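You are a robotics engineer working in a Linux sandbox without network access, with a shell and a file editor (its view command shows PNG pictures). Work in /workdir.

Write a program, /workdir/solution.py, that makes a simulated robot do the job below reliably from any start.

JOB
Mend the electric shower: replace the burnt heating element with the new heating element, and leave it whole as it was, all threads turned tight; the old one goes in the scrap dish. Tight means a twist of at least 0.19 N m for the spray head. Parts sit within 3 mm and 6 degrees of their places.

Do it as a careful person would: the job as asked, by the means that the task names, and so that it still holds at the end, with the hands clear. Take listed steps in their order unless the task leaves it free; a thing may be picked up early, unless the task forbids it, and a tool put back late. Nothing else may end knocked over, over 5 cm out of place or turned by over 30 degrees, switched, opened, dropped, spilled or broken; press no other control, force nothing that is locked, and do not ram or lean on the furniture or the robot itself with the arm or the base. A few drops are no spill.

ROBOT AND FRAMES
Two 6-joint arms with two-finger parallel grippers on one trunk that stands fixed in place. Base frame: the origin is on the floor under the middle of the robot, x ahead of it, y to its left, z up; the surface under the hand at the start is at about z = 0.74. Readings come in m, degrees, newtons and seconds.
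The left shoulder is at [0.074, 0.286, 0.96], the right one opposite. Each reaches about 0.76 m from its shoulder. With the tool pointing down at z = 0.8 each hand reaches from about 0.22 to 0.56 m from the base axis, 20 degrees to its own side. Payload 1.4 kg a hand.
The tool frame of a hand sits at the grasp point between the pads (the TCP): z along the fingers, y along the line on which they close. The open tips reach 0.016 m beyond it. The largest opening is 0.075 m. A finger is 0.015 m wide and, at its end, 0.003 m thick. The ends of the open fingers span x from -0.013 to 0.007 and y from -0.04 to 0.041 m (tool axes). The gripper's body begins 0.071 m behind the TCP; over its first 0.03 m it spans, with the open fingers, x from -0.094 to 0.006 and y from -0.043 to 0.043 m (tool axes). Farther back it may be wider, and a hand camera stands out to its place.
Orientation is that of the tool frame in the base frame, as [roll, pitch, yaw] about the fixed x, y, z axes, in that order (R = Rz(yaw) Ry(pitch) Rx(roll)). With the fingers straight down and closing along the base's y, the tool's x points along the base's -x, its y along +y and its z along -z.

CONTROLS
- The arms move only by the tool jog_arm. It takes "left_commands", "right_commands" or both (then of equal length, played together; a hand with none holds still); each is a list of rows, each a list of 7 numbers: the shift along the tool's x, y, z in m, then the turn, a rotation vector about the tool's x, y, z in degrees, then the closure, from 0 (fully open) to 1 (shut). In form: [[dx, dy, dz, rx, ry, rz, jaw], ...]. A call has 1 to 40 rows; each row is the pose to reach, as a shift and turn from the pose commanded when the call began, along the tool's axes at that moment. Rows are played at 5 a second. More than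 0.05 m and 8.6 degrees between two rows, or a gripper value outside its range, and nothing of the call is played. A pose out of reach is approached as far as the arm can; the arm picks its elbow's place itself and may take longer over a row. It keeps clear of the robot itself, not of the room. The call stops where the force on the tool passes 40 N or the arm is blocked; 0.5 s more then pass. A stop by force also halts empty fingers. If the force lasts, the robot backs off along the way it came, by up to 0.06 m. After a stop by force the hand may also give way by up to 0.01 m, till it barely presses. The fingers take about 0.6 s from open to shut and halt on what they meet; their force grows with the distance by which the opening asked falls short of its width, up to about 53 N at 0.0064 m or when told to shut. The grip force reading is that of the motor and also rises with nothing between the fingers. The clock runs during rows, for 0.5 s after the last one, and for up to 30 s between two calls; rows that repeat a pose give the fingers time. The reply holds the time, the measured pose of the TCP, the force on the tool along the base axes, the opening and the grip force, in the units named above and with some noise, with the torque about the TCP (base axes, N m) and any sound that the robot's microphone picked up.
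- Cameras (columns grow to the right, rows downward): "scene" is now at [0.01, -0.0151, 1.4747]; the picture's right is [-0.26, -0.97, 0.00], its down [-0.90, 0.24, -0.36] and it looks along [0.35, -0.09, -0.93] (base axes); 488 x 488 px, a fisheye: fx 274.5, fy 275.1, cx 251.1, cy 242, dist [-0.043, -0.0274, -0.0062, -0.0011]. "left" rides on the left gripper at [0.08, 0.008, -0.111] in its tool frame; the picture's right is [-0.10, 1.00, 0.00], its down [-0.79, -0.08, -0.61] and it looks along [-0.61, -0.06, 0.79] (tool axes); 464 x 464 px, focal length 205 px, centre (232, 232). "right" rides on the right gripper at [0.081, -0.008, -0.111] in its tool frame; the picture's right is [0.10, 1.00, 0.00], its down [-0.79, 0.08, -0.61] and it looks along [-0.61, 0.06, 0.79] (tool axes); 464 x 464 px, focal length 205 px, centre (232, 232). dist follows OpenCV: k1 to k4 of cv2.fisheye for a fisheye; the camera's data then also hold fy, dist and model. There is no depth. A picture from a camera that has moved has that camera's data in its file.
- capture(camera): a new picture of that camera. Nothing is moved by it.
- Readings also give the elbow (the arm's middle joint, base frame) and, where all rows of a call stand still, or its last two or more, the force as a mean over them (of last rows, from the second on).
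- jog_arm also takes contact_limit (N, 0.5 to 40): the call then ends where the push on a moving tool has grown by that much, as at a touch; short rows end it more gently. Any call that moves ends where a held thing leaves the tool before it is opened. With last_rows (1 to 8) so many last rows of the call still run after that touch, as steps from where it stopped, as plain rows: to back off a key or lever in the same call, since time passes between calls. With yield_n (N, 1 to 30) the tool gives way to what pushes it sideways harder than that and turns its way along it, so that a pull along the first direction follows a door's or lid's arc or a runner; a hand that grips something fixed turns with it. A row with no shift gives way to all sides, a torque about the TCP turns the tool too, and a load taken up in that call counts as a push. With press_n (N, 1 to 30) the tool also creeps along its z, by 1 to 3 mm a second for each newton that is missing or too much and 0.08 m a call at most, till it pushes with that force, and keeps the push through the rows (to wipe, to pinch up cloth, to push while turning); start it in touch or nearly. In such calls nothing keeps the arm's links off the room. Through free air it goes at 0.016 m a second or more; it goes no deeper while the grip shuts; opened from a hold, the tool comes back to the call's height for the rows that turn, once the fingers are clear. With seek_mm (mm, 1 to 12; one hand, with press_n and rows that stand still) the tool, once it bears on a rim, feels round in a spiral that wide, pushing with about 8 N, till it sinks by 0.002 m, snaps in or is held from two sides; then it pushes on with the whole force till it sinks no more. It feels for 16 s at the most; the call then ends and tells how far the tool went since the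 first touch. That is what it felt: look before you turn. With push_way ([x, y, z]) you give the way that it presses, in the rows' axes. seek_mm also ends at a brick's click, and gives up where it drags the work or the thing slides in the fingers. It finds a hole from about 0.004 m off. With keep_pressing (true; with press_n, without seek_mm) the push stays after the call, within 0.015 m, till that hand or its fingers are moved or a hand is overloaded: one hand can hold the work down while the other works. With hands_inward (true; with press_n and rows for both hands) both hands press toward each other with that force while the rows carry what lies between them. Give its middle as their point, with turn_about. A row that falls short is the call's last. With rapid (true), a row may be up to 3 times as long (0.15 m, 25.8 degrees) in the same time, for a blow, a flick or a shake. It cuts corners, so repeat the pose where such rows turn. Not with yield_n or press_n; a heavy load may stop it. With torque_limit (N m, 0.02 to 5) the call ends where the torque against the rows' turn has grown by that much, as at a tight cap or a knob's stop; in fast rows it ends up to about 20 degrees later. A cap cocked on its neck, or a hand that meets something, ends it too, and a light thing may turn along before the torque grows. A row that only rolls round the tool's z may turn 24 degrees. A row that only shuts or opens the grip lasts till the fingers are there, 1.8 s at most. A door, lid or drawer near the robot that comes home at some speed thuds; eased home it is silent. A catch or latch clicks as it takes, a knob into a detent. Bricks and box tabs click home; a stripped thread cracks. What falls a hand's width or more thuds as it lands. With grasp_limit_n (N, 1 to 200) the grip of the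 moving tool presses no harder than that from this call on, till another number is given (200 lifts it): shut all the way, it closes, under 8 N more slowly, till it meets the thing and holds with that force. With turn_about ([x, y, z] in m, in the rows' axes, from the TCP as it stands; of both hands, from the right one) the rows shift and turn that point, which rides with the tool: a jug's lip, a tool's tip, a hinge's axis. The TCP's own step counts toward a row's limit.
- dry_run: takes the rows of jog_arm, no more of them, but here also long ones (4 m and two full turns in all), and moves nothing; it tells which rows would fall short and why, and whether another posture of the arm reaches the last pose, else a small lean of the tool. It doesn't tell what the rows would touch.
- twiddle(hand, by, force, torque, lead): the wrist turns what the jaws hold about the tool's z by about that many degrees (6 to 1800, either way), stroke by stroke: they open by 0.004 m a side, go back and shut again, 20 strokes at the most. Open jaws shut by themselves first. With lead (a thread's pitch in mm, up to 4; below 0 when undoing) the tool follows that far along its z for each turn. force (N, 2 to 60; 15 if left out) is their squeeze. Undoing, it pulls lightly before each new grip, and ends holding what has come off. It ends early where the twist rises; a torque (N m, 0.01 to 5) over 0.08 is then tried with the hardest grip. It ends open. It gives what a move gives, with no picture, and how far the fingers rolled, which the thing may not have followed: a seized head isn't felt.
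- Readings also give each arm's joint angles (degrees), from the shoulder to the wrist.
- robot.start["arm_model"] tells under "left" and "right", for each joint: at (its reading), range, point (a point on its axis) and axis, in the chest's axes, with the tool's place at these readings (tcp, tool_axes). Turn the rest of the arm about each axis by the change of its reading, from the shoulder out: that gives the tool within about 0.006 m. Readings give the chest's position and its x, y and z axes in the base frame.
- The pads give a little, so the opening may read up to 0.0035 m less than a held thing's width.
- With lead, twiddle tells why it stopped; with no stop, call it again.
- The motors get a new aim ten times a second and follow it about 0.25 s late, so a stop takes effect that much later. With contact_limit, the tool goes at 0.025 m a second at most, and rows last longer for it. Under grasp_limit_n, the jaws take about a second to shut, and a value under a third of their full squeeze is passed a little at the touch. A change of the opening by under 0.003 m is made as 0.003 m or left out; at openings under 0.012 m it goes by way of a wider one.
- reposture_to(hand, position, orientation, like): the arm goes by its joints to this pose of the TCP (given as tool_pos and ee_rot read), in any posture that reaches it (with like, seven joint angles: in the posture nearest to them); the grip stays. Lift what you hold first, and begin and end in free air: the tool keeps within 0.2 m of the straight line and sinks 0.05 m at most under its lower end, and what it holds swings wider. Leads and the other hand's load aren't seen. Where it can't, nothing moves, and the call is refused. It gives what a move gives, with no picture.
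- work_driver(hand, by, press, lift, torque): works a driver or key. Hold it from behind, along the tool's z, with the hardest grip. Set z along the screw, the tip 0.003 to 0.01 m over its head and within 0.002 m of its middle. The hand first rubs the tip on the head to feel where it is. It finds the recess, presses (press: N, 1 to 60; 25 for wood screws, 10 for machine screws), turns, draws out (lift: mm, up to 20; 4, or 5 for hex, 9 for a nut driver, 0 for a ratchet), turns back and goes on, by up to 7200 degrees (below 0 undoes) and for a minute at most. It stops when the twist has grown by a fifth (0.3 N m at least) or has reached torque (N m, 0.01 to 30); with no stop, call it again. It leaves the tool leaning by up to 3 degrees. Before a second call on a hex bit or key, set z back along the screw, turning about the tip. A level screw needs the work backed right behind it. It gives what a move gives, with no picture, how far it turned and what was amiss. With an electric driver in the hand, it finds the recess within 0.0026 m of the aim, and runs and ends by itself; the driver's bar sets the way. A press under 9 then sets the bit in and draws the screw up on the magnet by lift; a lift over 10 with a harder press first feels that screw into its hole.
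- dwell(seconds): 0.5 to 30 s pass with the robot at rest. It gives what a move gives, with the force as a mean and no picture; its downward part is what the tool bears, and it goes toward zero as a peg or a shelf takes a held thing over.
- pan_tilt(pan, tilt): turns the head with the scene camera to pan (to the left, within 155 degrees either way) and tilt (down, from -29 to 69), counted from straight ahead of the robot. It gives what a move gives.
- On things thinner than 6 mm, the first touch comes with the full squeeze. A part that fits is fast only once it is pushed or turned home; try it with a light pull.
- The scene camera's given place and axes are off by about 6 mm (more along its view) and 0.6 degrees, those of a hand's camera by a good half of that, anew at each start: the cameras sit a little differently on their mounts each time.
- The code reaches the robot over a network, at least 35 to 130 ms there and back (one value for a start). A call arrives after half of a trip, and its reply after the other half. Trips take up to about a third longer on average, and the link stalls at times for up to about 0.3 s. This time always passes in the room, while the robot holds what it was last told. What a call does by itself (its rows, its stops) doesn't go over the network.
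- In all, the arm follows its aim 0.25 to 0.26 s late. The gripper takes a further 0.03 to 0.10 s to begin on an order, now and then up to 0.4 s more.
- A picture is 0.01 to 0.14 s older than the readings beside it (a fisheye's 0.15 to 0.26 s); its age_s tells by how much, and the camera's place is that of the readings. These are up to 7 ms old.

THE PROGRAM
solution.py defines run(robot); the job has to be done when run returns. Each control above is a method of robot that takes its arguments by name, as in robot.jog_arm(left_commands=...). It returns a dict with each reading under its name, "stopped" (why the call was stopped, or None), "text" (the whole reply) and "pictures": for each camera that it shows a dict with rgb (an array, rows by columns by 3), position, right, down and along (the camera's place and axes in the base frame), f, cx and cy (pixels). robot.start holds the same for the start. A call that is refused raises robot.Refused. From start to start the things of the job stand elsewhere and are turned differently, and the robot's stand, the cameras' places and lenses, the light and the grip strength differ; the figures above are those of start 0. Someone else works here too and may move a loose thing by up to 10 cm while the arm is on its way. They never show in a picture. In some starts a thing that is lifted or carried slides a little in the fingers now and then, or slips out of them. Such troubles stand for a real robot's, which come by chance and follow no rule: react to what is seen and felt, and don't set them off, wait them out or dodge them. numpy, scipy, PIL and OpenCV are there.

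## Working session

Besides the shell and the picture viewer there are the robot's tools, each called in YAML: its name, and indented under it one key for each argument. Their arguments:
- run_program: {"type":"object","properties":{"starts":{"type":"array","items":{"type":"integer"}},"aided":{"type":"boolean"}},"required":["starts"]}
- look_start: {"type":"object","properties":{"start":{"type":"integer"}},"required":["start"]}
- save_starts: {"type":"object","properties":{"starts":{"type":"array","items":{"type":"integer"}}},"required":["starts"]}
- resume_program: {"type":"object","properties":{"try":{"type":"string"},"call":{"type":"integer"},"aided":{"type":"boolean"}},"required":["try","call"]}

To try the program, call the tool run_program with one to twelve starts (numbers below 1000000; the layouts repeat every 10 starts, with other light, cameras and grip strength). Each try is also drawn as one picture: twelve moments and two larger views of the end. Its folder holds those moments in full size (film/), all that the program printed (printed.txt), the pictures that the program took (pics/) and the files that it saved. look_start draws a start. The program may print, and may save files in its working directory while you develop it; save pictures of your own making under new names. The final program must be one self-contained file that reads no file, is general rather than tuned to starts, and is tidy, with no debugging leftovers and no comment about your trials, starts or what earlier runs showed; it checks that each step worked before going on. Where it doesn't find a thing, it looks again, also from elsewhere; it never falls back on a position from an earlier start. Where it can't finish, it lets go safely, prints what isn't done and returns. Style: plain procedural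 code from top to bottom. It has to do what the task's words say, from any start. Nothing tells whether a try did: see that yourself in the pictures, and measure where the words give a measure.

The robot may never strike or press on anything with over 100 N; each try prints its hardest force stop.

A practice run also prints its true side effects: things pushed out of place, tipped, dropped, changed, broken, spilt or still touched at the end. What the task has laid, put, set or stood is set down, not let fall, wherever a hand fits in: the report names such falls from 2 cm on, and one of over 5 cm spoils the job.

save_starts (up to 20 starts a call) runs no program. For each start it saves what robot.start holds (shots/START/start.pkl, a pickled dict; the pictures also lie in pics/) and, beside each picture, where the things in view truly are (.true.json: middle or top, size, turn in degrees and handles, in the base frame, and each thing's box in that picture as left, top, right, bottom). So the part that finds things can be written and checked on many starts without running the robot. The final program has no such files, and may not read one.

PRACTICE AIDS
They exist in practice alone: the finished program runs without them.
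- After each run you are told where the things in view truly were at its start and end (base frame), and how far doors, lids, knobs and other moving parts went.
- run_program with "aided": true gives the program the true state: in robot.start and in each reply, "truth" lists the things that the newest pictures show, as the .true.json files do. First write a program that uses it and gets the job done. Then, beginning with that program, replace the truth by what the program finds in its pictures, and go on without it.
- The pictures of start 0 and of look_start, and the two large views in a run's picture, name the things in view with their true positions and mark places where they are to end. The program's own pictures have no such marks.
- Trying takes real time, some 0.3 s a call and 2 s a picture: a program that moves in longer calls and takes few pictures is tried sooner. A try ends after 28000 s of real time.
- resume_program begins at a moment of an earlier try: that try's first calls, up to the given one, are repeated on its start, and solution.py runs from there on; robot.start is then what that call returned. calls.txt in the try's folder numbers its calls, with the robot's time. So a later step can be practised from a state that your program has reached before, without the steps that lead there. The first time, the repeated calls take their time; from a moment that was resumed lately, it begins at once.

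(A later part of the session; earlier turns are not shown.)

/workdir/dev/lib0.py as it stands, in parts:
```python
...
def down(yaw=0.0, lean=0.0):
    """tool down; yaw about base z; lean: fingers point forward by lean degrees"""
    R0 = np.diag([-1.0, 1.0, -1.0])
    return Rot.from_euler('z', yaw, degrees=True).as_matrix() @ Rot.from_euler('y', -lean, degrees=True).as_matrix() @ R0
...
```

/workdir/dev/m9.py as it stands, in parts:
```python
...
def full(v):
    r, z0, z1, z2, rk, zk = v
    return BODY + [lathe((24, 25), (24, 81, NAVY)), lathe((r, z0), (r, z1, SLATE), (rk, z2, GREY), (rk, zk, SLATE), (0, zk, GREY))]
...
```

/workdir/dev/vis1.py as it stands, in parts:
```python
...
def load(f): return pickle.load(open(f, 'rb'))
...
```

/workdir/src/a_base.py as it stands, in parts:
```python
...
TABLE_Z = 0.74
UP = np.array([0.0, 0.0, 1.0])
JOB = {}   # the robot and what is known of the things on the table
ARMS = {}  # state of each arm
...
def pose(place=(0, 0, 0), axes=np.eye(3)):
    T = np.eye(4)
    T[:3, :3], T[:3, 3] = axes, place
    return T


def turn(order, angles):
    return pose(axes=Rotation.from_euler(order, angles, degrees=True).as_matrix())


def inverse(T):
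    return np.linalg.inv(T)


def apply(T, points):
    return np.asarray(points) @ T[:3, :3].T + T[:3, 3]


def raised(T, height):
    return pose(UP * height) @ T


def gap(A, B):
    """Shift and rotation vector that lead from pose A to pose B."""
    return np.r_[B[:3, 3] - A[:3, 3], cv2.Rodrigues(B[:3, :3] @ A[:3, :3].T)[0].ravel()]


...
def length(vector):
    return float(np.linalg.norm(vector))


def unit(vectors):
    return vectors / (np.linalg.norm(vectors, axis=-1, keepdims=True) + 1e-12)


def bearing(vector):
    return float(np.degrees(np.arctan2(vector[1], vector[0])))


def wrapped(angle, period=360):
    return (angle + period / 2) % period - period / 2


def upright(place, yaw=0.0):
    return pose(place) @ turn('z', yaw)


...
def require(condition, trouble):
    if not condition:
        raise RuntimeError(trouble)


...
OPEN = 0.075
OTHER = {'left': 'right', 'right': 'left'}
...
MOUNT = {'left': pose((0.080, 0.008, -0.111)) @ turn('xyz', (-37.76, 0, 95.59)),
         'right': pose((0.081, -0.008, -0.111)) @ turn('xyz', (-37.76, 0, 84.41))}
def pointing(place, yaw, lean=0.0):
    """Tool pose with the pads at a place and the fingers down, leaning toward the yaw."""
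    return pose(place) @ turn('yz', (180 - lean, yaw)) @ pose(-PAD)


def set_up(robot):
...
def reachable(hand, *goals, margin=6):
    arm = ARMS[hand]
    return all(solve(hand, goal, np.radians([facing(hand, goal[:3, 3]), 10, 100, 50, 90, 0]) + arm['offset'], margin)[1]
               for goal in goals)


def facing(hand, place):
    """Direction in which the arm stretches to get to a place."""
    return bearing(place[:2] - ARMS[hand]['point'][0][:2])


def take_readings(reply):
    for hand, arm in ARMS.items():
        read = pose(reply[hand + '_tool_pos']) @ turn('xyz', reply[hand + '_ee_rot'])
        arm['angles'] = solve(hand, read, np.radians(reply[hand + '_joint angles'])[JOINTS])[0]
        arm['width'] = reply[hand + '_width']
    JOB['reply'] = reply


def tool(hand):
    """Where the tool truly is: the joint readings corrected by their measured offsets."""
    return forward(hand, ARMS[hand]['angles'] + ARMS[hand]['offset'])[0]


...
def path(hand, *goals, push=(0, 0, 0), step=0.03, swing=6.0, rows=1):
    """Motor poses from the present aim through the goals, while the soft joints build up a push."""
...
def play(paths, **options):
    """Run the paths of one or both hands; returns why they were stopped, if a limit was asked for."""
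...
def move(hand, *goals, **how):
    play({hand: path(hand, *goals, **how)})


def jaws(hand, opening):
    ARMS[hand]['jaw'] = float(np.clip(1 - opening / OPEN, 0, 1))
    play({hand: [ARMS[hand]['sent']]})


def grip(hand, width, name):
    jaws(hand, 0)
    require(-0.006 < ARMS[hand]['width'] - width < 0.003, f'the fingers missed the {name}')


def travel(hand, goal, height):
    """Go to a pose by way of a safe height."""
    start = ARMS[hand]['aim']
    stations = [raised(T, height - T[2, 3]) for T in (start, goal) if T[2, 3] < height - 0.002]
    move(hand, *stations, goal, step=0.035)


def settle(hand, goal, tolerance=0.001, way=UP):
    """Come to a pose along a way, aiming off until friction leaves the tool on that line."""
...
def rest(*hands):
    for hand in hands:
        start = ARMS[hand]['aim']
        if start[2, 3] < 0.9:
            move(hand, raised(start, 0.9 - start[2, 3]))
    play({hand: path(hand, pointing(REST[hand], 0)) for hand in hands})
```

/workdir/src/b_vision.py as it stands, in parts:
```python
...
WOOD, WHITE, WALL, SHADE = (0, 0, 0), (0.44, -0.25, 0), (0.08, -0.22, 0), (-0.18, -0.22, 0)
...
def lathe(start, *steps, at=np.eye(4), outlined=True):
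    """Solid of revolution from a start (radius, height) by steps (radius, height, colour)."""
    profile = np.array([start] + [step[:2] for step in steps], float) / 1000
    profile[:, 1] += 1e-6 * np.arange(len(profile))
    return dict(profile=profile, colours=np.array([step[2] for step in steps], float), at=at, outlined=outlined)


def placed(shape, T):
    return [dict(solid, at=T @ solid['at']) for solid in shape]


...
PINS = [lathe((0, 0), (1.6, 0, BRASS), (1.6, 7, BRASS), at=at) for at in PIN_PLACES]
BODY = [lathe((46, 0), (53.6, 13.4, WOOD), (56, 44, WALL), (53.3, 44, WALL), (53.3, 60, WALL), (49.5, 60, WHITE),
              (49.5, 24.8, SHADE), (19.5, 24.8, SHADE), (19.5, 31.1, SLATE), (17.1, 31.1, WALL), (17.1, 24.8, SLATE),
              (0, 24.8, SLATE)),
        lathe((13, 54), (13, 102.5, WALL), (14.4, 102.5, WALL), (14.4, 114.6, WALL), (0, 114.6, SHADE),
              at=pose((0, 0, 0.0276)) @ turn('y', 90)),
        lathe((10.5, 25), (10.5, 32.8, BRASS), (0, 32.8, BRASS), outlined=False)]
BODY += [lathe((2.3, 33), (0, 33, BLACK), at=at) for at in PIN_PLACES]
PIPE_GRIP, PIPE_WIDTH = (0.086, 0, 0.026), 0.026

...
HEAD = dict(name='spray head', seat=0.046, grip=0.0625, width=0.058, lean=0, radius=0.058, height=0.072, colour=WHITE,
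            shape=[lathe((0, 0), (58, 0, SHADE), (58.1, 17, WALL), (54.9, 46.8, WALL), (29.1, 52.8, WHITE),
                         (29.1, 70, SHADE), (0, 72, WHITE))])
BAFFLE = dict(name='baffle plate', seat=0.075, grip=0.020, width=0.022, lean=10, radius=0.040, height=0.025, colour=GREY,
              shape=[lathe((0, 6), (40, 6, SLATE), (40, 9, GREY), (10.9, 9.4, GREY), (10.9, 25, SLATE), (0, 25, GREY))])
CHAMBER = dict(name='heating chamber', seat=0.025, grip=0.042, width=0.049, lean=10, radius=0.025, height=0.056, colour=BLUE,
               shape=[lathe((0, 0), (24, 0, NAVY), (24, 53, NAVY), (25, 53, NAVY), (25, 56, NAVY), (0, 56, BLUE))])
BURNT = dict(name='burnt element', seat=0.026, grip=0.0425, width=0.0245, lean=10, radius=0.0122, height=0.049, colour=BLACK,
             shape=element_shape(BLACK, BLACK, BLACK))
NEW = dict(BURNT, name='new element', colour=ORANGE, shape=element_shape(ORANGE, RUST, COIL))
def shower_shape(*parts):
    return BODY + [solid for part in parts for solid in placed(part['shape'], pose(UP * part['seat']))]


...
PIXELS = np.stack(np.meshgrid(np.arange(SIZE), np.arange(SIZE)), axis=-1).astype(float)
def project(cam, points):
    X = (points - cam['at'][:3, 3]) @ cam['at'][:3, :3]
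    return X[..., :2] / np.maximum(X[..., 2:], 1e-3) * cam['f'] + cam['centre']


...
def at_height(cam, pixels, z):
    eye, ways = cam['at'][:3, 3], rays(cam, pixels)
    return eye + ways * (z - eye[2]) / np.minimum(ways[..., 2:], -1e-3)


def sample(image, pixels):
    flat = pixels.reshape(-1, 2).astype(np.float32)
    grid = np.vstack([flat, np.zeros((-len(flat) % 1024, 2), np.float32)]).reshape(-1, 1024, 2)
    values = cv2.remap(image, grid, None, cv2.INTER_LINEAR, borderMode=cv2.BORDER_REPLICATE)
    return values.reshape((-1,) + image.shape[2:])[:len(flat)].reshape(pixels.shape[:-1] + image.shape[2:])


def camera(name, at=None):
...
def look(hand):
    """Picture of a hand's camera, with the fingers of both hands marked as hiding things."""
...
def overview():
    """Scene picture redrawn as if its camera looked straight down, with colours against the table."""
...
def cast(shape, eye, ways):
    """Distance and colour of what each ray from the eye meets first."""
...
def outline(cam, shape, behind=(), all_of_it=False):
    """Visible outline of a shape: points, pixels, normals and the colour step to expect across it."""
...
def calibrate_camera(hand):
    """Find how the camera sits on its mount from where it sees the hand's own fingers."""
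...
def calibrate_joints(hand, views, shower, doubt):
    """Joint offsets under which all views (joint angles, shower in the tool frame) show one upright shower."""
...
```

```bash
cd /workdir; ls -la src; wc -l src/*.py; cat src/a_base.py src/b_vision.py > tmp/core.py; python3 -c "
import sys; sys.path.insert(0,'tmp'); import core, numpy as np
print(core.pointing((0.4,0,0.8),20,10).round(3))
sys.path.insert(0,'dev'); import lib0; print(lib0.down(20,10).round(3))"; cat dev/e5.py dev/e6.py dev/e10.py
```

```text
total 40
drwxr-xr-x 2 agent agent  4096 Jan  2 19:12 .
drwxr-xr-x 9 agent agent  4096 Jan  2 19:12 ..
-rw-r--r-- 1 agent agent  8913 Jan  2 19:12 a_base.py
-rw-r--r-- 1 agent agent 16982 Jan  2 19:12 b_vision.py
  246 src/a_base.py
  302 src/b_vision.py
  548 total
[[-0.925 -0.342  0.163  0.396]
 [-0.337  0.94   0.059 -0.001]
 [-0.174  0.    -0.985  0.809]
 [ 0.     0.     0.     1.   ]]
[[-0.925 -0.342  0.163]
 [-0.337  0.94   0.059]
 [-0.174  0.    -0.985]]
def run(robot):
    init(robot)
    S['jaw']['left'] = 1.0; S['jaw']['right'] = 1.0
    c = np.array([0.428, -0.084, 0])
    move('right', c + [0, 0, 0.94], down(60, 0), step=0.01); show('right', 'lift'); tr(); snap('left', 'l0'); snap('right', 'r0')
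    move('right', [0.33, -0.24, 0.93], down(0, 0)); show('right'); snap('right', 'r1')
    move('right', [0.33, -0.24, 0.83]); show('right')
    r = move('right', [0.33, -0.24, 0.805], step=0.005, contact_limit=6); show('right'); extra(r); tr()
    move('right', S['cmd']['right'][0], jaw=0.0)
    move('right', [0.33, -0.24, 0.92]); tr()
    move('right', c + [-0.03, 0, 0.90], down(-20, 0)); show('right'); snap('right', 'r2')
    move('right', c + [0, 0, 0.865], down(-20, 0)); show('right'); snap('right', 'r3')
    move('right', c + [-0.02, -0.03, 0.865], down(30, 25)); show('right'); snap('right', 'r4')
    move('right', c + [0.04, -0.0, 0.88], down(0, -10)); show('right'); snap('right', 'r5')
    snap('left', 'l1'); tr()
def tr2():
    r = S['robot'].capture(camera='scene')
    for t in r.get('truth', []):
        if 'centre' in t and t['name'] not in ('leaflet', 'scrap dish','kitchen light switch','card holder','spray head'): print('     ', t['name'], t['centre'], t['size'], t['yaw'], t['tilt'], t['foot_top_z'])
def run(robot):
    init(robot)
    S['jaw']['left'] = 1.0; S['jaw']['right'] = 0.0
    c = np.array([0.429, -0.084, 0])
    move('right', c + [0, 0, 0.87], down(-20, 0), jaw=0.4)
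    move('right', c + [0, 0, 0.841], step=0.01); show('right'); snap('right', 'a0')
    move('right', c + [0, 0, 0.841], jaw=1.0); show('right', 'shut'); snap('right', 'a1')
    r = move('right', c + [0, 0, 0.865], step=0.004); show('right', 'lift'); extra(r); snap('right', 'a2'); tr2()
    move('right', c + [0, 0, 0.88])
    move('right', [0.52, -0.2, 0.86], down(0, 0)); snap('right', 'a3')
    move('right', [0.52, -0.2, 0.785]); show('right')
    r = move('right', [0.52, -0.2, 0.762], step=0.005, contact_limit=6); show('right'); extra(r)
    move('right', S['cmd']['right'][0], jaw=0.0)
    move('right', [0.52, -0.2, 0.86]); snap('right', 'a4'); tr2()
    move('right', c + [0, 0, 0.86], down(-20, 0)); snap('right', 'b0')
    move('right', c + [0, 0, 0.815], step=0.01); show('right'); snap('right', 'b1')
    move('right', c + [0, 0, 0.815], jaw=1.0); show('right', 'shut'); snap('right', 'b2')
    for z in (0.825, 0.835, 0.845):
        r = move('right', c + [0, 0, z], step=0.004, hold=2); show('right', 'lift'); show('left'); extra(r); tr2()
    snap('right', 'b3')
def run(robot):
    init(robot)
    S['jaw']['left'] = 1.0; S['jaw']['right'] = 1.0
    pl, Rl = pose('left')
    move('left', pl, jaw=0.5)
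    move('left', pl + [-0.02, 0.06, 0.08], jaw=0.0)
    r = tr2()
    c = np.array([0.429, -0.081, 0])
    move('right', [0.42, -0.12, 0.95], down(20, 10))
    move('left', [0.41, -0.06, 0.90], down(-70, 55)); show('left'); snap('left', 'p0')
    move('left', [0.41, -0.10, 0.885], down(-70, 70)); show('left'); snap('left', 'p1')
    move('right', [0.42, -0.12, 0.95], down(-30, 10)); snap('left', 'p2'); snap('right', 'q0')
    move('left', [0.38, -0.02, 0.90], down(-70, 50))
    move('right', [0.36, -0.33, 0.95], down(0, 10)); snap('right', 'q1')
    for i, (p, yaw, lean) in enumerate([([0.42, -0.07, 0.85], -70, 10), ([0.425, -0.078, 0.80], -70, 0), ([0.43, -0.1, 0.81], -70, -25), ([0.429, -0.081, 0.80], -20, 0), ([0.429, -0.081, 0.83], -20, 20)]):
        move('left', np.array(p) + [0, 0, 0.04], down(yaw, lean), jaw=0.8)
        move('left', p, down(yaw, lean)); show('left'); snap('left', f's{i}')
    move('left', [0.40, -0.02, 0.92], down(-20, 10))
    move('left', [0.36, 0.02, 0.92], down(-90, 45), jaw=0.0)
    move('right', [0.30, -0.15, 0.90], down(50, 50)); show('right'); snap('right', 'g0')
    move('left', [0.40, 0.02, 0.92], down(0, 0), jaw=0.0); show('left'); snap('right', 'g1')
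    move('right', [0.40, -0.16, 0.96], down(90, 55)); show('right'); snap('right', 'g2')
    tr2()
```

```bash
cd /workdir/src; cat > c_find.py <<'E'


# ---------------------------------------------------------------- finding things

FOUND = 0.45                             # share of an outline that has to be found in the picture
ANYWHERE = (30, 30, 20, 5, 5, 10)        # doubts about a pose, in mm and degrees
ON_TABLE = (20, 20, 2, 0.7, 0.7, 0.1)
SHOWER_DOUBT = (15, 15, 4, 3, 3, 8)
IN_FINGERS = (3, 3, 2, 3, 3, 0.1)


def biggest_patch(cam, mask, z):
    """Points at a height under the largest patch of a mask over the overview."""
    count, labels, sizes, _ = cv2.connectedComponentsWithStats((mask & cam['table']).astype(np.uint8))
    if count < 2:
        return np.zeros((0, 3))
    return at_height(cam, PIXELS[labels == 1 + sizes[1:, cv2.CC_STAT_AREA].argmax()], z)


def red_area(cam):
    colours = cv2.GaussianBlur(cam['colours'], (0, 0), 1.5)
    return cv2.morphologyEx(((colours[..., 2] < -0.17) & (colours[..., 1] > 0.15)).astype(np.uint8),
                            cv2.MORPH_OPEN, np.ones((11, 11))) > 0


def spots_like(cam, part, z, count=3):
    """Places in the overview that have the part's colour and size, the likeliest first."""
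    alike = np.exp(-(((cam['colours'] - part['colour']) / (0.5, 0.1 + 0.5 * abs(part['colour'][1]), 0.2)) ** 2).sum(axis=2))
    alike *= cv2.dilate(red_area(cam).astype(np.uint8), np.ones((9, 9))) == 0
    blur = 0.6 * part['radius'] * cam['f'] / (cam['at'][2, 3] - z)
    score = (cv2.GaussianBlur(alike, (0, 0), blur) - cv2.GaussianBlur(alike, (0, 0), 2.5 * blur)) * cam['table']
    peaks = np.argwhere((score == cv2.dilate(score, np.ones((25, 25)))) & (score > 0.04))
    peaks = peaks[np.argsort(-score[tuple(peaks.T)])[:count]]
    return [at_height(cam, PIXELS[v, u], z) for v, u in peaks]


def survey(*hands):
    """Move hands out of the way and note from above what stands on the table."""
    rest(*hands)
    cam = overview()
    warm = cv2.morphologyEx((cam['colours'][..., 1] > 0.13).astype(np.uint8), cv2.MORPH_OPEN, np.ones((2, 2))) > 0
    JOB['clutter'] = at_height(cam, PIXELS[warm & cam['table']], TABLE_Z + 0.01)[:, :2]
    dish = biggest_patch(cam, red_area(cam), TABLE_Z + 0.02)
    if len(dish) > 600:
        JOB['dish'] = np.r_[cv2.minAreaRect(dish[:, :2].astype(np.float32))[0], TABLE_Z + 0.004]
    return cam


def spot_shower(cam):
    """Pose of the whole shower in the overview."""
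    shape, fits = shower_shape(*JOB['fitted']), []
    for spot in spots_like(cam, HEAD, TABLE_Z + 0.07):
        guesses = [upright(np.r_[spot[:2], TABLE_Z], yaw) for yaw in range(0, 360, 15)]
        fits.append(search(cam, shape, guesses, (20, 20, 3, 0.3, 0.3, 10), window=8))
    T, share = max(fits, key=lambda result: result[1], default=(None, 0))
    require(share > 0.4, 'the shower is not to be seen')
    return T


def see_shower(hand, cam=None, behind=()):
    """Measure the shower's pose anew with a hand's camera."""
    T, share = search(cam or look(hand), shower_shape(*JOB['fitted']), [JOB['shower']], SHOWER_DOUBT, behind, window=14)
    require(share > FOUND, f'the {hand} hand does not see the shower where it was')
    JOB['shower'] = T
    return T


def see_held(hand, part, cam=None, behind=()):
    """Check that the part is still between the fingers and measure how it sits there."""
    arm = ARMS[hand]
    require(abs(arm['width'] - part['width']) < 0.006, f'the {part["name"]} has slipped out of the fingers')
    T, share = search(cam or look(hand), part['shape'], [tool(hand) @ arm['held']], IN_FINGERS, behind, window=6)
    require(share > FOUND, f'the {part["name"]} is not to be seen between the fingers')
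    arm['held'] = inverse(tool(hand)) @ T
    return T


def free_spot(near, radius, suits, avoid=()):
    """The place closest to a wanted one that has room around it and suits the arms."""
    grid = np.array([(x, y) for x in np.arange(-0.3, 0.3, 0.01) for y in np.arange(-0.3, 0.3, 0.01)]) + near[:2]
    grid = grid[(grid[:, 0] > 0.17 + radius) & (grid[:, 0] < 0.62) & (np.abs(grid[:, 1]) < 0.46)]
    room = np.full(len(grid), 1.0)
    for centre, size in [(point, 0) for point in JOB['clutter'][::3]] + list(avoid):
        room = np.minimum(room, np.linalg.norm(grid - centre[:2], axis=1) - size)
    cost = np.linalg.norm(grid - near[:2], axis=1) + 20 * np.maximum(0, radius - room)
    for spot in grid[np.argsort(cost)[:600]]:
        if suits(np.r_[spot, TABLE_Z]):
            return np.r_[spot, TABLE_Z]
    raise RuntimeError('there is no free place within reach')
E
cat > d_job.py <<'E'


# ---------------------------------------------------------------- the shower as a whole

WORK_PLACE, WORK_YAW = np.array([0.385, -0.035, TABLE_Z]), 130
HIGH = TABLE_Z + 0.18  # the open fingers clear the whole shower at this height


def grasp(part, T, yaw=-90.0, lean=None):
    """Tool pose that holds a part from above; the yaw is counted from the part's own."""
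    return T @ pointing(UP * part['grip'], yaw, part['lean'] if lean is None else lean)


def seat(part, above=0.0):
    return JOB['shower'] @ pose(UP * (part['seat'] + above))


def prepare():
    JOB.update(fitted=[BURNT, CHAMBER, BAFFLE, HEAD], places={})
    rest('left', 'right')
    JOB['robot'].pan_tilt(pan=-5, tilt=55)
    for hand in OTHER:
        calibrate_camera(hand)


def learn_arm(hand, stands, doubt):
    """Look at the shower from several stands (turn, lean, distance, height) to learn the arm's joint offsets."""
    views, known = [], JOB['shower']
    for yaw, lean, back, height in stands:
        place = JOB['shower'][:3, 3]
        way = facing(hand, place)
        goals = [pointing(apply(upright(place, way), (-back - more, 0, height)), way + yaw, lean)
                 for more in np.arange(0, 0.2, 0.02)]
        goal = next((T for T in goals if reachable(hand, T)), None)
        require(goal is not None, f'the shower is too far for the {hand} hand')
        move(hand, goal)
        T, share = search(look(hand), shower_shape(*JOB['fitted']), [JOB['shower']], ANYWHERE,
                          window=24, scales=(0.88, 1.0, 1.12))
        require(share > FOUND, f'the {hand} hand does not see the shower')
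        views.append((ARMS[hand]['angles'], inverse(tool(hand)) @ T))
        JOB['shower'] = calibrate_joints(hand, views, known, doubt)


def find_shower():
    JOB['shower'] = spot_shower(survey('left', 'right'))
    learn_arm('right', [(0, 10, 0.10, 0.21), (-45, 0, 0.12, 0.19), (0, 40, 0.11, 0.16), (25, 35, 0.08, 0.19)], 0.01)
    JOB.setdefault('home', JOB['shower'])


def carry_shower(goal):
    """Take the closed shower by its spray head and set it down at the goal."""
    def holds(start, yaw, lean):
        return [grasp(HEAD, T @ pose(UP * HEAD['seat']), yaw, lean) for T in (start, goal)]

    start = JOB['shower']
    yaws = [facing('right', T[:3, 3]) - bearing(T[:3, 0]) for T in (start, goal)]
    yaw = yaws[0] + wrapped(yaws[1] - yaws[0]) / 2
    leans = [lean for lean in range(5, 45, 5)
             if reachable('right', *(raised(T, rise) for T in holds(start, yaw, lean) for rise in (0, 0.04)))]
    require(leans, 'the shower is out of reach')
    jaws('right', OPEN)
    travel('right', raised(holds(start, yaw, leans[0])[0], 0.035), HIGH)
    take, put = holds(see_shower('right'), yaw, leans[0])
    move('right', settle('right', raised(take, 0.022), 0.002) @ take)
    grip('right', HEAD['width'], HEAD['name'])
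    move('right', raised(take, 0.025), raised(put, 0.025), step=0.015, swing=4)
    move('right', raised(put, 0.002), step=0.006)
    jaws('right', OPEN)
    move('right', raised(put, 0.04))
    JOB['shower'] = goal
    require(length(see_shower('right')[:2, 3] - goal[:2, 3]) < 0.02, 'the shower was not set down at its place')


def bring_closer():
    def suits(place):
        return reachable('right', pointing(place + UP * 0.19, facing('right', place)), margin=4)

    carry_shower(upright(free_spot(WORK_PLACE, 0.095, suits), WORK_YAW))


def learn_left_arm():
    move('right', pointing((0.30, -0.22, HIGH + 0.02), 10))
    learn_arm('left', [(0, 10, 0.13, 0.21), (-30, 15, 0.15, 0.19), (10, 40, 0.15, 0.14)], 0.001)


def hold_pipe():
    """Steady the shower with the left hand."""
    def pipe():
        return JOB['shower'] @ pointing(PIPE_GRIP, 180, 50)

    jaws('left', 0.06)
    travel('left', raised(pipe() @ pose((0, 0, -0.03)), 0.035), HIGH - 0.04)
    see_shower('left')
    move('left', settle('left', raised(pipe(), 0.008)) @ pipe())
    grip('left', PIPE_WIDTH, 'pipe')


def let_pipe_go():
    jaws('left', 0.06)
    move('left', raised(ARMS['left']['aim'] @ pose((0, 0, -0.03)), 0.07))


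# ---------------------------------------------------------------- taking it apart

def grip_seated(part, yaw=-90.0):
    """Close the right hand on a part that sits in the shower."""
    jaws('right', min(OPEN, part['width'] + 0.022))
    travel('right', raised(grasp(part, seat(part), yaw), 0.04), HIGH - 0.02)
    see_shower('right')
    goal = grasp(part, seat(part), yaw)
    move('right', settle('right', raised(goal, 0.008)) @ goal)
    ARMS['right']['held'] = inverse(goal) @ seat(part)
    grip('right', part['width'], part['name'])


def stroke(first, last, heights, push=0.0, swing=6.0, **options):
    """Turn the gripped spray head between two yaws of the hand while it goes from one height to another."""
    count = int(abs(last - first) / swing + 0.999)
    goals = [grasp(HEAD, seat(HEAD, height), yaw)
             for yaw, height in np.linspace((first, heights[0]), (last, heights[1]), count + 1)[1:]]
    return play({'right': path('right', *goals, push=UP * push, swing=swing + 1)}, **options)


def unscrew_head():
    first, last, height = -150, -30, 0.0
    grip_seated(HEAD, first)
    for count in range(1, 12):
        risen = min(height + PITCH * (last - first) / 360, THREAD)
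        stroke(first, last, (height, risen), push=1)
        height = risen
        if count >= 7:
            before = tool('right')[2, 3]
            move('right', raised(ARMS['right']['aim'], 0.025), step=0.006)
            if tool('right')[2, 3] - before > 0.017:
                JOB['fitted'].remove(HEAD)
                return
            move('right', grasp(HEAD, seat(HEAD, height), last))
        jaws('right', OPEN)
        stroke(last, first, (height, height), swing=7.5)
        grip('right', HEAD['width'], HEAD['name'])
    raise RuntimeError('the spray head does not come off')


def pull_out(part):
    """Pull harder and harder, the left hand pushing back, until the part lets go of its seat."""
    start = tool('right')[2, 3]
    for force in range(8, 46, 3):
        play({hand: path(hand, ARMS[hand]['aim'], push=UP * force * share, rows=2)
              for hand, share in (('right', 1.0), ('left', -0.7))})
        if tool('right')[2, 3] - start > 0.0008 * force + 0.012:
            break
    else:
        raise RuntimeError(f'the {part["name"]} does not come out')
    free = raised(ARMS['right']['aim'], max(0.055, tool('right')[2, 3] - start))
    play({'right': path('right', free, rows=3), 'left': path('left', ARMS['left']['aim'], rows=3)})
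    JOB['fitted'].remove(part)


def set_down(hand, part, T):
    """Stand the held part on the table and take the hand away."""
    see_held(hand, part)
    goal = T @ inverse(ARMS[hand]['held'])
    move(hand, raised(goal, 0.012))
    move(hand, raised(goal, -0.004), step=0.005)
    jaws(hand, min(OPEN, part['width'] + 0.022))
    move(hand, raised(goal, 0.04))
    JOB['places'][part['name']] = T


def park(part):
    """Carry the part that has come off to a free place on the table."""
    def standing(place):
        return upright(place, facing('right', place) + 90)

    def suits(place):
        return reachable('right', *(raised(grasp(part, standing(place)), rise) for rise in (0, clear)))

    clear = 0.012 + max([0.07] + [other['seat'] + other['height'] for other in JOB['fitted']])
    shower = JOB['shower']
    avoid = [(shower[:3, 3], 0.085), (apply(shower, (0.12, 0, 0)), 0.11), (apply(shower, (0.22, 0, 0)), 0.11)]
    avoid += [(JOB['places'][other['name']][:3, 3], other['radius'] + 0.01)
              for other in (HEAD, BAFFLE, CHAMBER) if other['name'] in JOB['places']]
    T = standing(free_spot(np.array([0.26, -0.25]), part['radius'] + 0.04, suits, avoid))
    aim = ARMS['right']['aim']
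    move('right', raised(aim, TABLE_Z + clear - (aim @ ARMS['right']['held'])[2, 3]), step=0.015)
    move('right', raised(T, clear) @ inverse(ARMS['right']['held']), step=0.025)
    set_down('right', part, T)


def take_off_head():
    hold_pipe()
    unscrew_head()
    park(HEAD)


def take_off_baffle():
    grip_seated(BAFFLE)
    JOB['fitted'].remove(BAFFLE)
    park(BAFFLE)


def take_off_chamber():
    grip_seated(CHAMBER)
    pull_out(CHAMBER)
    let_pipe_go()
    park(CHAMBER)


def take_out_burnt():
    hold_pipe()
    grip_seated(BURNT)
    pull_out(BURNT)
    let_pipe_go()


def scrap(hand):
    """Lay the held element in the dish."""
    survey('left')
    require('dish' in JOB, 'the dish is not to be seen')
    see_held(hand, BURNT)
    way = facing(hand, JOB['dish'])
    held = ARMS[hand]['held']
    for lean in range(35, 56, 5):
        axes = pointing((0, 0, 0), way, lean)
        goal = pose(JOB['dish'] + UP * 0.003 + apply(turn('z', way), (0.012, 0, 0)) - (axes @ held)[:3, 3]) @ axes
        if reachable(hand, goal, raised(goal, 0.04), margin=4):
            break
    else:
        raise RuntimeError('the dish is out of reach')
    travel(hand, raised(goal, 0.04), TABLE_Z + 0.13)
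    move(hand, goal, step=0.008)
    jaws(hand, 0.04)
    move(hand, raised(goal @ pose((0, 0, -0.03)), 0.02))
    travel(hand, pointing((0.30, -0.22, HIGH + 0.02), 10), HIGH)


PITCH, THREAD = 0.004, 0.008
STEPS = [('set up the cameras', prepare), ('find the shower', find_shower), ('bring the shower closer', bring_closer),
         ('learn the left arm', learn_left_arm), ('take off the spray head', take_off_head),
         ('take off the baffle plate', take_off_baffle), ('take off the chamber', take_off_chamber),
         ('pull the burnt element', take_out_burnt), ('scrap the burnt element', lambda: scrap('right'))]


def run(robot):
    set_up(robot)
    for name, step in STEPS:
        step()
E
cat > dbg.py <<'E'


# ================================================================ debugging (not part of the final program)
import pickle, base64, traceback, inspect
np.set_printoptions(precision=1, suppress=True, linewidth=200)
DBG = dict(calls=0, motion=0, n=0, log=open('log.txt', 'w'), truth=None, step='')
def say(*a): print(*a, file=DBG['log'], flush=True)
class Proxy:
    def __init__(s, r): s.r = r; s.start = r.start; s.Refused = r.Refused
    def __getattr__(s, k):
        def f(*a, **kw):
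            out = getattr(s.r, k)(*a, **kw); DBG['calls'] += 1
            if k != 'capture' and k != 'dry_run': DBG['motion'] = DBG['calls']
            if out.get('truth'): DBG['truth'] = out['truth']
            if k not in ('capture', 'pan_tilt', 'dry_run'):
                ex = [l for l in out['text'].split('\n') if not l.startswith(('time:', 'left_', 'right_', 'chest', 'head pan'))]
                hs = [h for h in OTHER if h + '_commands' in kw] or [kw.get('hand', 'right')]
                for h in hs:
                    rd = pose(out[h + '_tool_pos']) @ turn('xyz', out[h + '_ee_rot']); g = gap(ARMS[h]['sent'], rd)
                    say(f"  #{DBG['calls']} t{out['time']:.0f} {who()} {h[0]} n{len(kw.get(h + '_commands', []))} p{np.array(out[h + '_tool_pos']) * 1000} lag{g[:3] * 1000}{np.degrees(g[3:])} F{out[h + '_wrist_force']} T{out[h + '_torque']} w{out[h + '_width']}", ' '.join(ex))
            return out
        return f
def who(): return '/'.join([f.function for f in inspect.stack(0)[2:8] if f.function not in ('play', 'move', 'run', 'f', '<lambda>', '<genexpr>', '<listcomp>', 'logged', '<module>') and f.filename == __file__][:3][::-1])
def fmt(T): return f"{T[:3, 3] * 1000} yaw{bearing(T[:3, 0]):.1f} tilt{np.degrees(T[:2, 2])}"
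def truths():
    return ' | '.join(f"{t['name'][:9]} {t['centre']} y{t['yaw']} t{t['tilt']} {t['foot_top_z']}" for t in DBG['truth'] or [] if 'centre' in t and t['name'] not in ('leaflet', 'kitchen light switch'))
def shot(cam, shape, T, share, behind, tag):
    DBG['n'] += 1
    uv = outline(cam, placed(shape, T), behind)[1]
    if len(uv) < 2: uv = np.array([[0., 0], [464, 464]])
    c = (uv.min(0) + uv.max(0)) / 2; h = max(45, (uv.max(0) - uv.min(0)).max() / 2 + 12); sc = 340 / 2 / h; box = c - h
    im = cv2.warpAffine(np.clip(cam['image'][:, :, ::-1] - 12, 0, 255).astype(np.uint8), np.array([[sc, 0, -box[0] * sc], [0, sc, -box[1] * sc]]), (340, 340), flags=cv2.INTER_CUBIC)
    for u in (uv - box) * sc: cv2.circle(im, tuple(int(round(x * 8)) for x in u), 7, (255, 0, 255), -1, cv2.LINE_AA, 3)
    if 'table' not in cam: im = np.ascontiguousarray(im[::-1, ::-1])
    cv2.putText(im, f"{DBG['n']} {tag[-34:]} {share:.2f}", (2, 12), 0, 0.42, (0, 255, 255), 1)
    cv2.imwrite(f"v{DBG['n']:03d}.jpg", im)
    pickle.dump(dict(pic=cam['data'], at=cam['at'], f=cam['f'], centre=cam['centre'], hidden=cv2.imencode('.png', cam['hidden'])[1], shape=shape, behind=behind, T=T, truth=DBG['truth'], tag=tag, tools={h: tool(h) for h in OTHER}), open(f"v{DBG['n']:03d}.pkl", 'wb'))
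    say(f"v{DBG['n']} {tag} share {share:.2f} {fmt(T)}")
def wrap_fit(f):
    def logged(cam, shape, guess, spread, behind=(), **kw):
        DBG['depth'] = DBG.get('depth', 0) + 1
        try: T, share = f(cam, shape, guess, spread, behind, **kw)
        finally: DBG['depth'] -= 1
        if not DBG['depth']: shot(cam, shape, T, share, behind, who())
        return T, share
    return logged
fit, search = wrap_fit(fit), wrap_fit(search)
def checkpoint(name):
    state = dict(job={k: v for k, v in JOB.items() if k not in ('robot', 'reply')}, arms=ARMS, call=DBG['motion'], n=DBG['n'])
    state['job']['fitted'] = [p['name'] for p in JOB.get('fitted', [])]
    pickle.dump(state, open(f'state_{name}.pkl', 'wb')); say(f"== {name} call {DBG['motion']} t={JOB['reply']['time']}", truths())
def restore(robot, blob):
    s = pickle.loads(base64.b64decode(blob)); JOB.update(s['job']); ARMS.update(s['arms']); JOB['robot'] = robot
    JOB['fitted'] = [p for n in JOB['fitted'] for p in (HEAD, BAFFLE, CHAMBER, BURNT, NEW) if p['name'] == n]
    DBG['calls'] = DBG['motion'] = s['call']; take_readings(robot.start)
def peek():
    JOB['robot'].capture(camera='scene'); say('   truth:', truths())
def wrap_step(k, f):
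    def logged():
        checkpoint(k); f()
    return logged
real_run, real_set_up = run, set_up
def run(robot):
    global STEPS, set_up
    robot = Proxy(robot)
    STEPS = [(n, wrap_step(k, f)) for k, (n, f) in enumerate(STEPS)][FIRST:LAST]
    if BLOB: set_up = lambda r: restore(r, BLOB)
    try:
        real_run(robot); checkpoint(FIRST + len(STEPS))
        if 'experiment' in globals(): experiment()
    except Exception:
        traceback.print_exc(limit=-4); say(traceback.format_exc())
    for h in OTHER: say(h, 'offset', np.degrees(ARMS[h]['offset']), 'mount', gap(MOUNT[h], ARMS[h]['mount'])[:3] * 1000)
E
cat > ../mk.py <<'E'
import sys, base64, pickle, glob, os
# usage: mk.py final | mk.py [last=N] [from=runs/xxx/state_K.pkl] [exp=file]
os.chdir('/workdir')
a = dict(x.split('=') for x in sys.argv[1:] if '=' in x)
src = ''.join(open(f).read() for f in sorted(glob.glob('src/[a-z]_*.py')))
if 'final' not in sys.argv:
    first, blob = 0, ''
    if 'from' in a:
        raw = open(a['from'], 'rb').read(); blob = base64.b64encode(raw).decode(); k = a['from'].split('state_')[1][:-4]
        first = int(a.get('first', k if k.isdigit() else 99))
        print('resume', a['from'].split('/')[1], 'call', pickle.loads(raw)['call'])
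    src += f"\n\nFIRST, LAST, BLOB = {first}, {a.get('last', None)}, {blob!r}\n" + open('src/dbg.py').read()
    if 'exp' in a: src += '\n' + open(a['exp']).read()
compile(src, 'solution.py', 'exec'); open('solution.py', 'w').write(src)
E
cat > ../vs.py <<'E'
import sys, glob, cv2, numpy as np
# usage: vs.py run first last
run = glob.glob(f'/workdir/runs/{sys.argv[1]}*')[0]
fs = sorted(glob.glob(run + '/v*.jpg'))
if len(sys.argv) > 2:
    want = [k for x in sys.argv[2].split(',') for k in (range(int(x.split('-')[0]), int(x.split('-')[-1]) + 1))]
    fs = [f for f in fs if int(f[-7:-4]) in want]
ims = [cv2.imread(f) for f in fs]; cols = 4 if len(ims) <= 16 else 6
while len(ims) % cols: ims.append(ims[0] * 0)
im = np.vstack([np.hstack(ims[i:i + cols]) for i in range(0, len(ims), cols)])
if cols == 6: im = cv2.resize(im, None, fx=0.72, fy=0.72, interpolation=cv2.INTER_AREA)
cv2.imwrite('/workdir/tmp/m.png', im)
E
cd ..; python3 mk.py
cat > tmp/t.py <<'E'
import sys, pickle, time; sys.path.insert(0,'/workdir/tmp')
open('/workdir/tmp/core.py','w').write(''.join(open('/workdir/src/'+f).read() for f in ('a_base.py','b_vision.py','c_find.py','d_job.py')))
from core import *
np.set_printoptions(precision=3, suppress=True, linewidth=200)
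class R: pass
for s in (0,1,6,13):
    r=R(); r.start=pickle.load(open(f'/workdir/shots/{s}/start.pkl','rb')); d=pickle.load(open(f'/workdir/runs/015_start{s}/scene0.pkl','rb'))
    r.capture=lambda camera: dict(pictures={camera:d['pic']})
    set_up(r); JOB['fitted']=[BURNT,CHAMBER,BAFFLE,HEAD]
    import core; core.rest=lambda *a: None
    t=time.time(); cam=survey(); T=spot_shower(cam); print(s, T[:3,3], bearing(T[:3,0]), JOB['dish'], spots_like(cam,NEW,0.77), time.time()-t)
    print('   ', [(t['name'],t['centre'],t['yaw']) for t in d['truth'] if 'centre' in t and t['name'] in ('spray head','scrap dish','new heating element')])
    t=time.time(); print(free_spot(WORK_PLACE,0.095,lambda place: reachable('right', pointing(place + UP * 0.19, facing('right', place)), margin=4)), time.time()-t)
E
python3 tmp/t.py
```

```text
0 [ 0.542 -0.14   0.74 ] -17.414239614272653 [0.481 0.182 0.744] [array([ 0.531, -0.336,  0.77 ])] 3.3474481105804443
    [('new heating element', [0.512, -0.335, 0.771], -67.0), ('spray head', [0.54, -0.15, 0.822], -80.0), ('scrap dish', [0.483, 0.173, 0.752], -76.0)]
[ 0.375 -0.035  0.74 ] 0.08634448051452637
1 [ 0.488 -0.149  0.742] 83.14550849874077 [0.496 0.168 0.744] [array([ 0.513, -0.266,  0.77 ])] 3.2234091758728027
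    [('new heating element', [0.526, -0.285, 0.752], -91.0), ('spray head', [0.497, -0.148, 0.822], -97.0), ('scrap dish', [0.508, 0.172, 0.752], -88.0)]
[ 0.385 -0.045  0.74 ] 0.0889425277709961
6 [0.49  0.041 0.746] 91.85648710526347 [0.465 0.298 0.744] [array([ 0.522, -0.176,  0.77 ])] 3.5041329860687256
    [('new heating element', [0.549, -0.175, 0.752], 57.0), ('spray head', [0.502, 0.03, 0.822], -88.0), ('scrap dish', [0.475, 0.285, 0.752], -84.0)]
[ 0.385 -0.045  0.74 ] 0.08806562423706055
13 [ 0.497 -0.102  0.741] 85.47477851129928 [0.482 0.236 0.744] [array([ 0.471, -0.27 ,  0.77 ])] 3.0992231369018555
    [('new heating element', [0.464, -0.263, 0.771], -89.0), ('spray head', [0.503, -0.101, 0.822], -94.0), ('scrap dish', [0.486, 0.239, 0.752], -64.0)]
[ 0.385 -0.045  0.74 ] 0.08286380767822266
```

```bash
cd /workdir; python3 - <<'E'
s=open('src/c_find.py').read()
a=s.index('def spot_shower'); b=s.index('def see_shower')
s=s[:a]+'''def spot_shower(cam):
    """Pose of the shower in the overview: first its round body, then the way its pipe points."""
    shape, eye = [solid for solid in shower_shape(*JOB['fitted']) if solid is not PIPE], cam['at'][:3, 3]
    fits = [search(cam, shape, [upright(np.r_[spot[:2], TABLE_Z])], (20, 20, 3, 0.3, 0.3, 0.1), window=8)
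            for spot in spots_like(cam, HEAD, TABLE_Z + 0.07)]
    T, share = max(fits, key=lambda result: result[1], default=(None, 0))
    require(share > 0.4, 'the shower is not to be seen')

    def paleness(yaw):
        points = apply(upright(T[:3, 3], yaw), [(x, y, 0.03) for x in (0.07, 0.085, 0.1, 0.11) for y in (-0.01, 0, 0.01)])
        hidden = np.isfinite(cast(placed(shape, T), eye, unit(points - eye))[0])
        return np.where(hidden, 0.08, np.minimum(0.2, -sample(cam['colours'], project(cam, points))[:, 1])).mean()

    return upright(T[:3, 3], max(range(0, 360, 3), key=paleness))


'''+s[b:]
open('src/c_find.py','w').write(s)
s=open('src/b_vision.py').read()
s=s.replace('''BODY = [lathe((46, 0)''','''PIPE = lathe((13, 54), (13, 102.5, WALL), (14.4, 102.5, WALL), (14.4, 114.6, WALL), (0, 114.6, SHADE),
             at=pose((0, 0, 0.0276)) @ turn('y', 90))
BODY = [lathe((46, 0)''')
s=s.replace('''        lathe((13, 54), (13, 102.5, WALL), (14.4, 102.5, WALL), (14.4, 114.6, WALL), (0, 114.6, SHADE),
              at=pose((0, 0, 0.0276)) @ turn('y', 90)),
        lathe((10.5''','''        PIPE, lathe((10.5''')
s=s.replace("(0.086, 0, 0.026), 0.026","(0.084, 0, 0.0276), 0.026")
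open('src/b_vision.py','w').write(s)
E
python3 tmp/t.py | grep -v "^    "; python3 mk.py
```

```text
0 [ 0.542 -0.14   0.741] 99.0 [0.481 0.182 0.744] [array([ 0.531, -0.336,  0.77 ])] 1.3310134410858154
[ 0.375 -0.035  0.74 ] 0.08926129341125488
1 [ 0.488 -0.149  0.742] 84.0 [0.496 0.168 0.744] [array([ 0.513, -0.266,  0.77 ])] 1.5497829914093018
[ 0.385 -0.045  0.74 ] 0.08678889274597168
6 [0.49  0.041 0.747] 89.99999999999999 [0.465 0.298 0.744] [array([ 0.522, -0.176,  0.77 ])] 1.4597141742706299
[ 0.385 -0.045  0.74 ] 0.08465075492858887
13 [ 0.497 -0.102  0.742] 87.0 [0.482 0.236 0.744] [array([ 0.471, -0.27 ,  0.77 ])] 1.3329684734344482
[ 0.385 -0.045  0.74 ] 0.07858467102050781
```

run_program:
  starts: [0,6]
  aided: true

```text
start 0: the program ran to its end; ended at 25 s after 21 calls; force stops 0; side effects: none; picture: runs/018_start0/film.png
truly, at the start (base frame, m): electric shower middle [0.537, -0.132, 0.77], turned -80.0 degrees; new heating element middle [0.512, -0.335, 0.771], turned -67.0 degrees; spray head middle [0.54, -0.15, 0.822], turned -80.0 degrees; scrap dish top [0.483, 0.173, 0.744], turned -76.0 degrees; card holder middle [0.512, -0.335, 0.747], turned -67.0 degrees; scrap dish middle [0.483, 0.173, 0.752], turned -76.0 degrees
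truly, at the end (base frame, m): electric shower middle [0.537, -0.132, 0.77], turned -80.0 degrees; new heating element middle [0.512, -0.335, 0.771], turned -67.0 degrees; spray head middle [0.54, -0.15, 0.822], turned -80.0 degrees; scrap dish top [0.483, 0.173, 0.744], turned -76.0 degrees; card holder middle [0.512, -0.335, 0.747], turned -67.0 degrees; scrap dish middle [0.483, 0.173, 0.752], turned -76.0 degrees; leaflet middle [0.805, -0.071, 0.873], turned -96.0 degrees
Traceback (most recent call last):
  File "solution.py", line 226, in travel
    move(hand, *stations, goal, step=0.035)
    ~~~~^^^^^^^^^^^^^^^^^^^^^^^^^^^^^^^^^^^
  File "solution.py", line 209, in move
    play({hand: path(hand, *goals, **how)})
                ~~~~^^^^^^^^^^^^^^^^^^^^^
  File "solution.py", line 181, in path
    require(reached, f'a place is out of reach of the {hand} hand')
    ~~~~~~~^^^^^^^^^^^^^^^^^^^^^^^^^^^^^^^^^^^^^^^^^^^^^^^^^^^^^^^^
  File "solution.py", line 77, in require
    raise RuntimeError(trouble)
RuntimeError: a place is out of reach of the right hand

start 6: the program ran to its end; ended at 221 s after 148 calls; force stops 0; side effects: wj shower is still touched; wj element old is still touched; picture: runs/018_start6/film.png
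truly, at the start (base frame, m): electric shower middle [0.502, 0.048, 0.77], turned -88.0 degrees; new heating element middle [0.549, -0.175, 0.752], turned 57.0 degrees; spray head middle [0.502, 0.03, 0.822], turned -88.0 degrees; scrap dish top [0.475, 0.285, 0.744], turned -84.0 degrees; card holder middle [0.443, -0.194, 0.747], turned -93.0 degrees; scrap dish middle [0.475, 0.285, 0.752], turned -84.0 degrees
truly, at the end (base frame, m): electric shower middle [0.349, -0.033, 0.773], turned -51.0 degrees; baffle plate middle [0.246, -0.407, 0.752], turned -119.0 degrees; new heating element middle [0.549, -0.175, 0.752], turned 57.0 degrees; heating chamber middle [0.36, -0.35, 0.768], turned -101.0 degrees; spray head middle [0.262, -0.259, 0.776], turned -88.0 degrees; burnt heating element middle [0.395, -0.03, 0.861], turned -52.0 degrees; scrap dish top [0.475, 0.285, 0.744], turned -84.0 degrees; card holder middle [0.443, -0.194, 0.747], turned -93.0 degrees; scrap dish middle [0.475, 0.285, 0.752], turned -84.0 degrees; leaflet middle [0.817, -0.025, 0.873], turned -94.0 degrees
Traceback (most recent call last):
  File "solution.py", line 198, in play
    take_readings(JOB['robot'].jog_arm(**commands, **options))
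                  ~~~~~~~~~~~~~~~~~~~~^^^^^^^^^^^^^^^^^^^^^^^
  File "solution.py", line 904, in f
    out = getattr(s.r, k)(*a, **kw); DBG['calls'] += 1
Refused: row 1 steps farther than a row can; nothing moved
```

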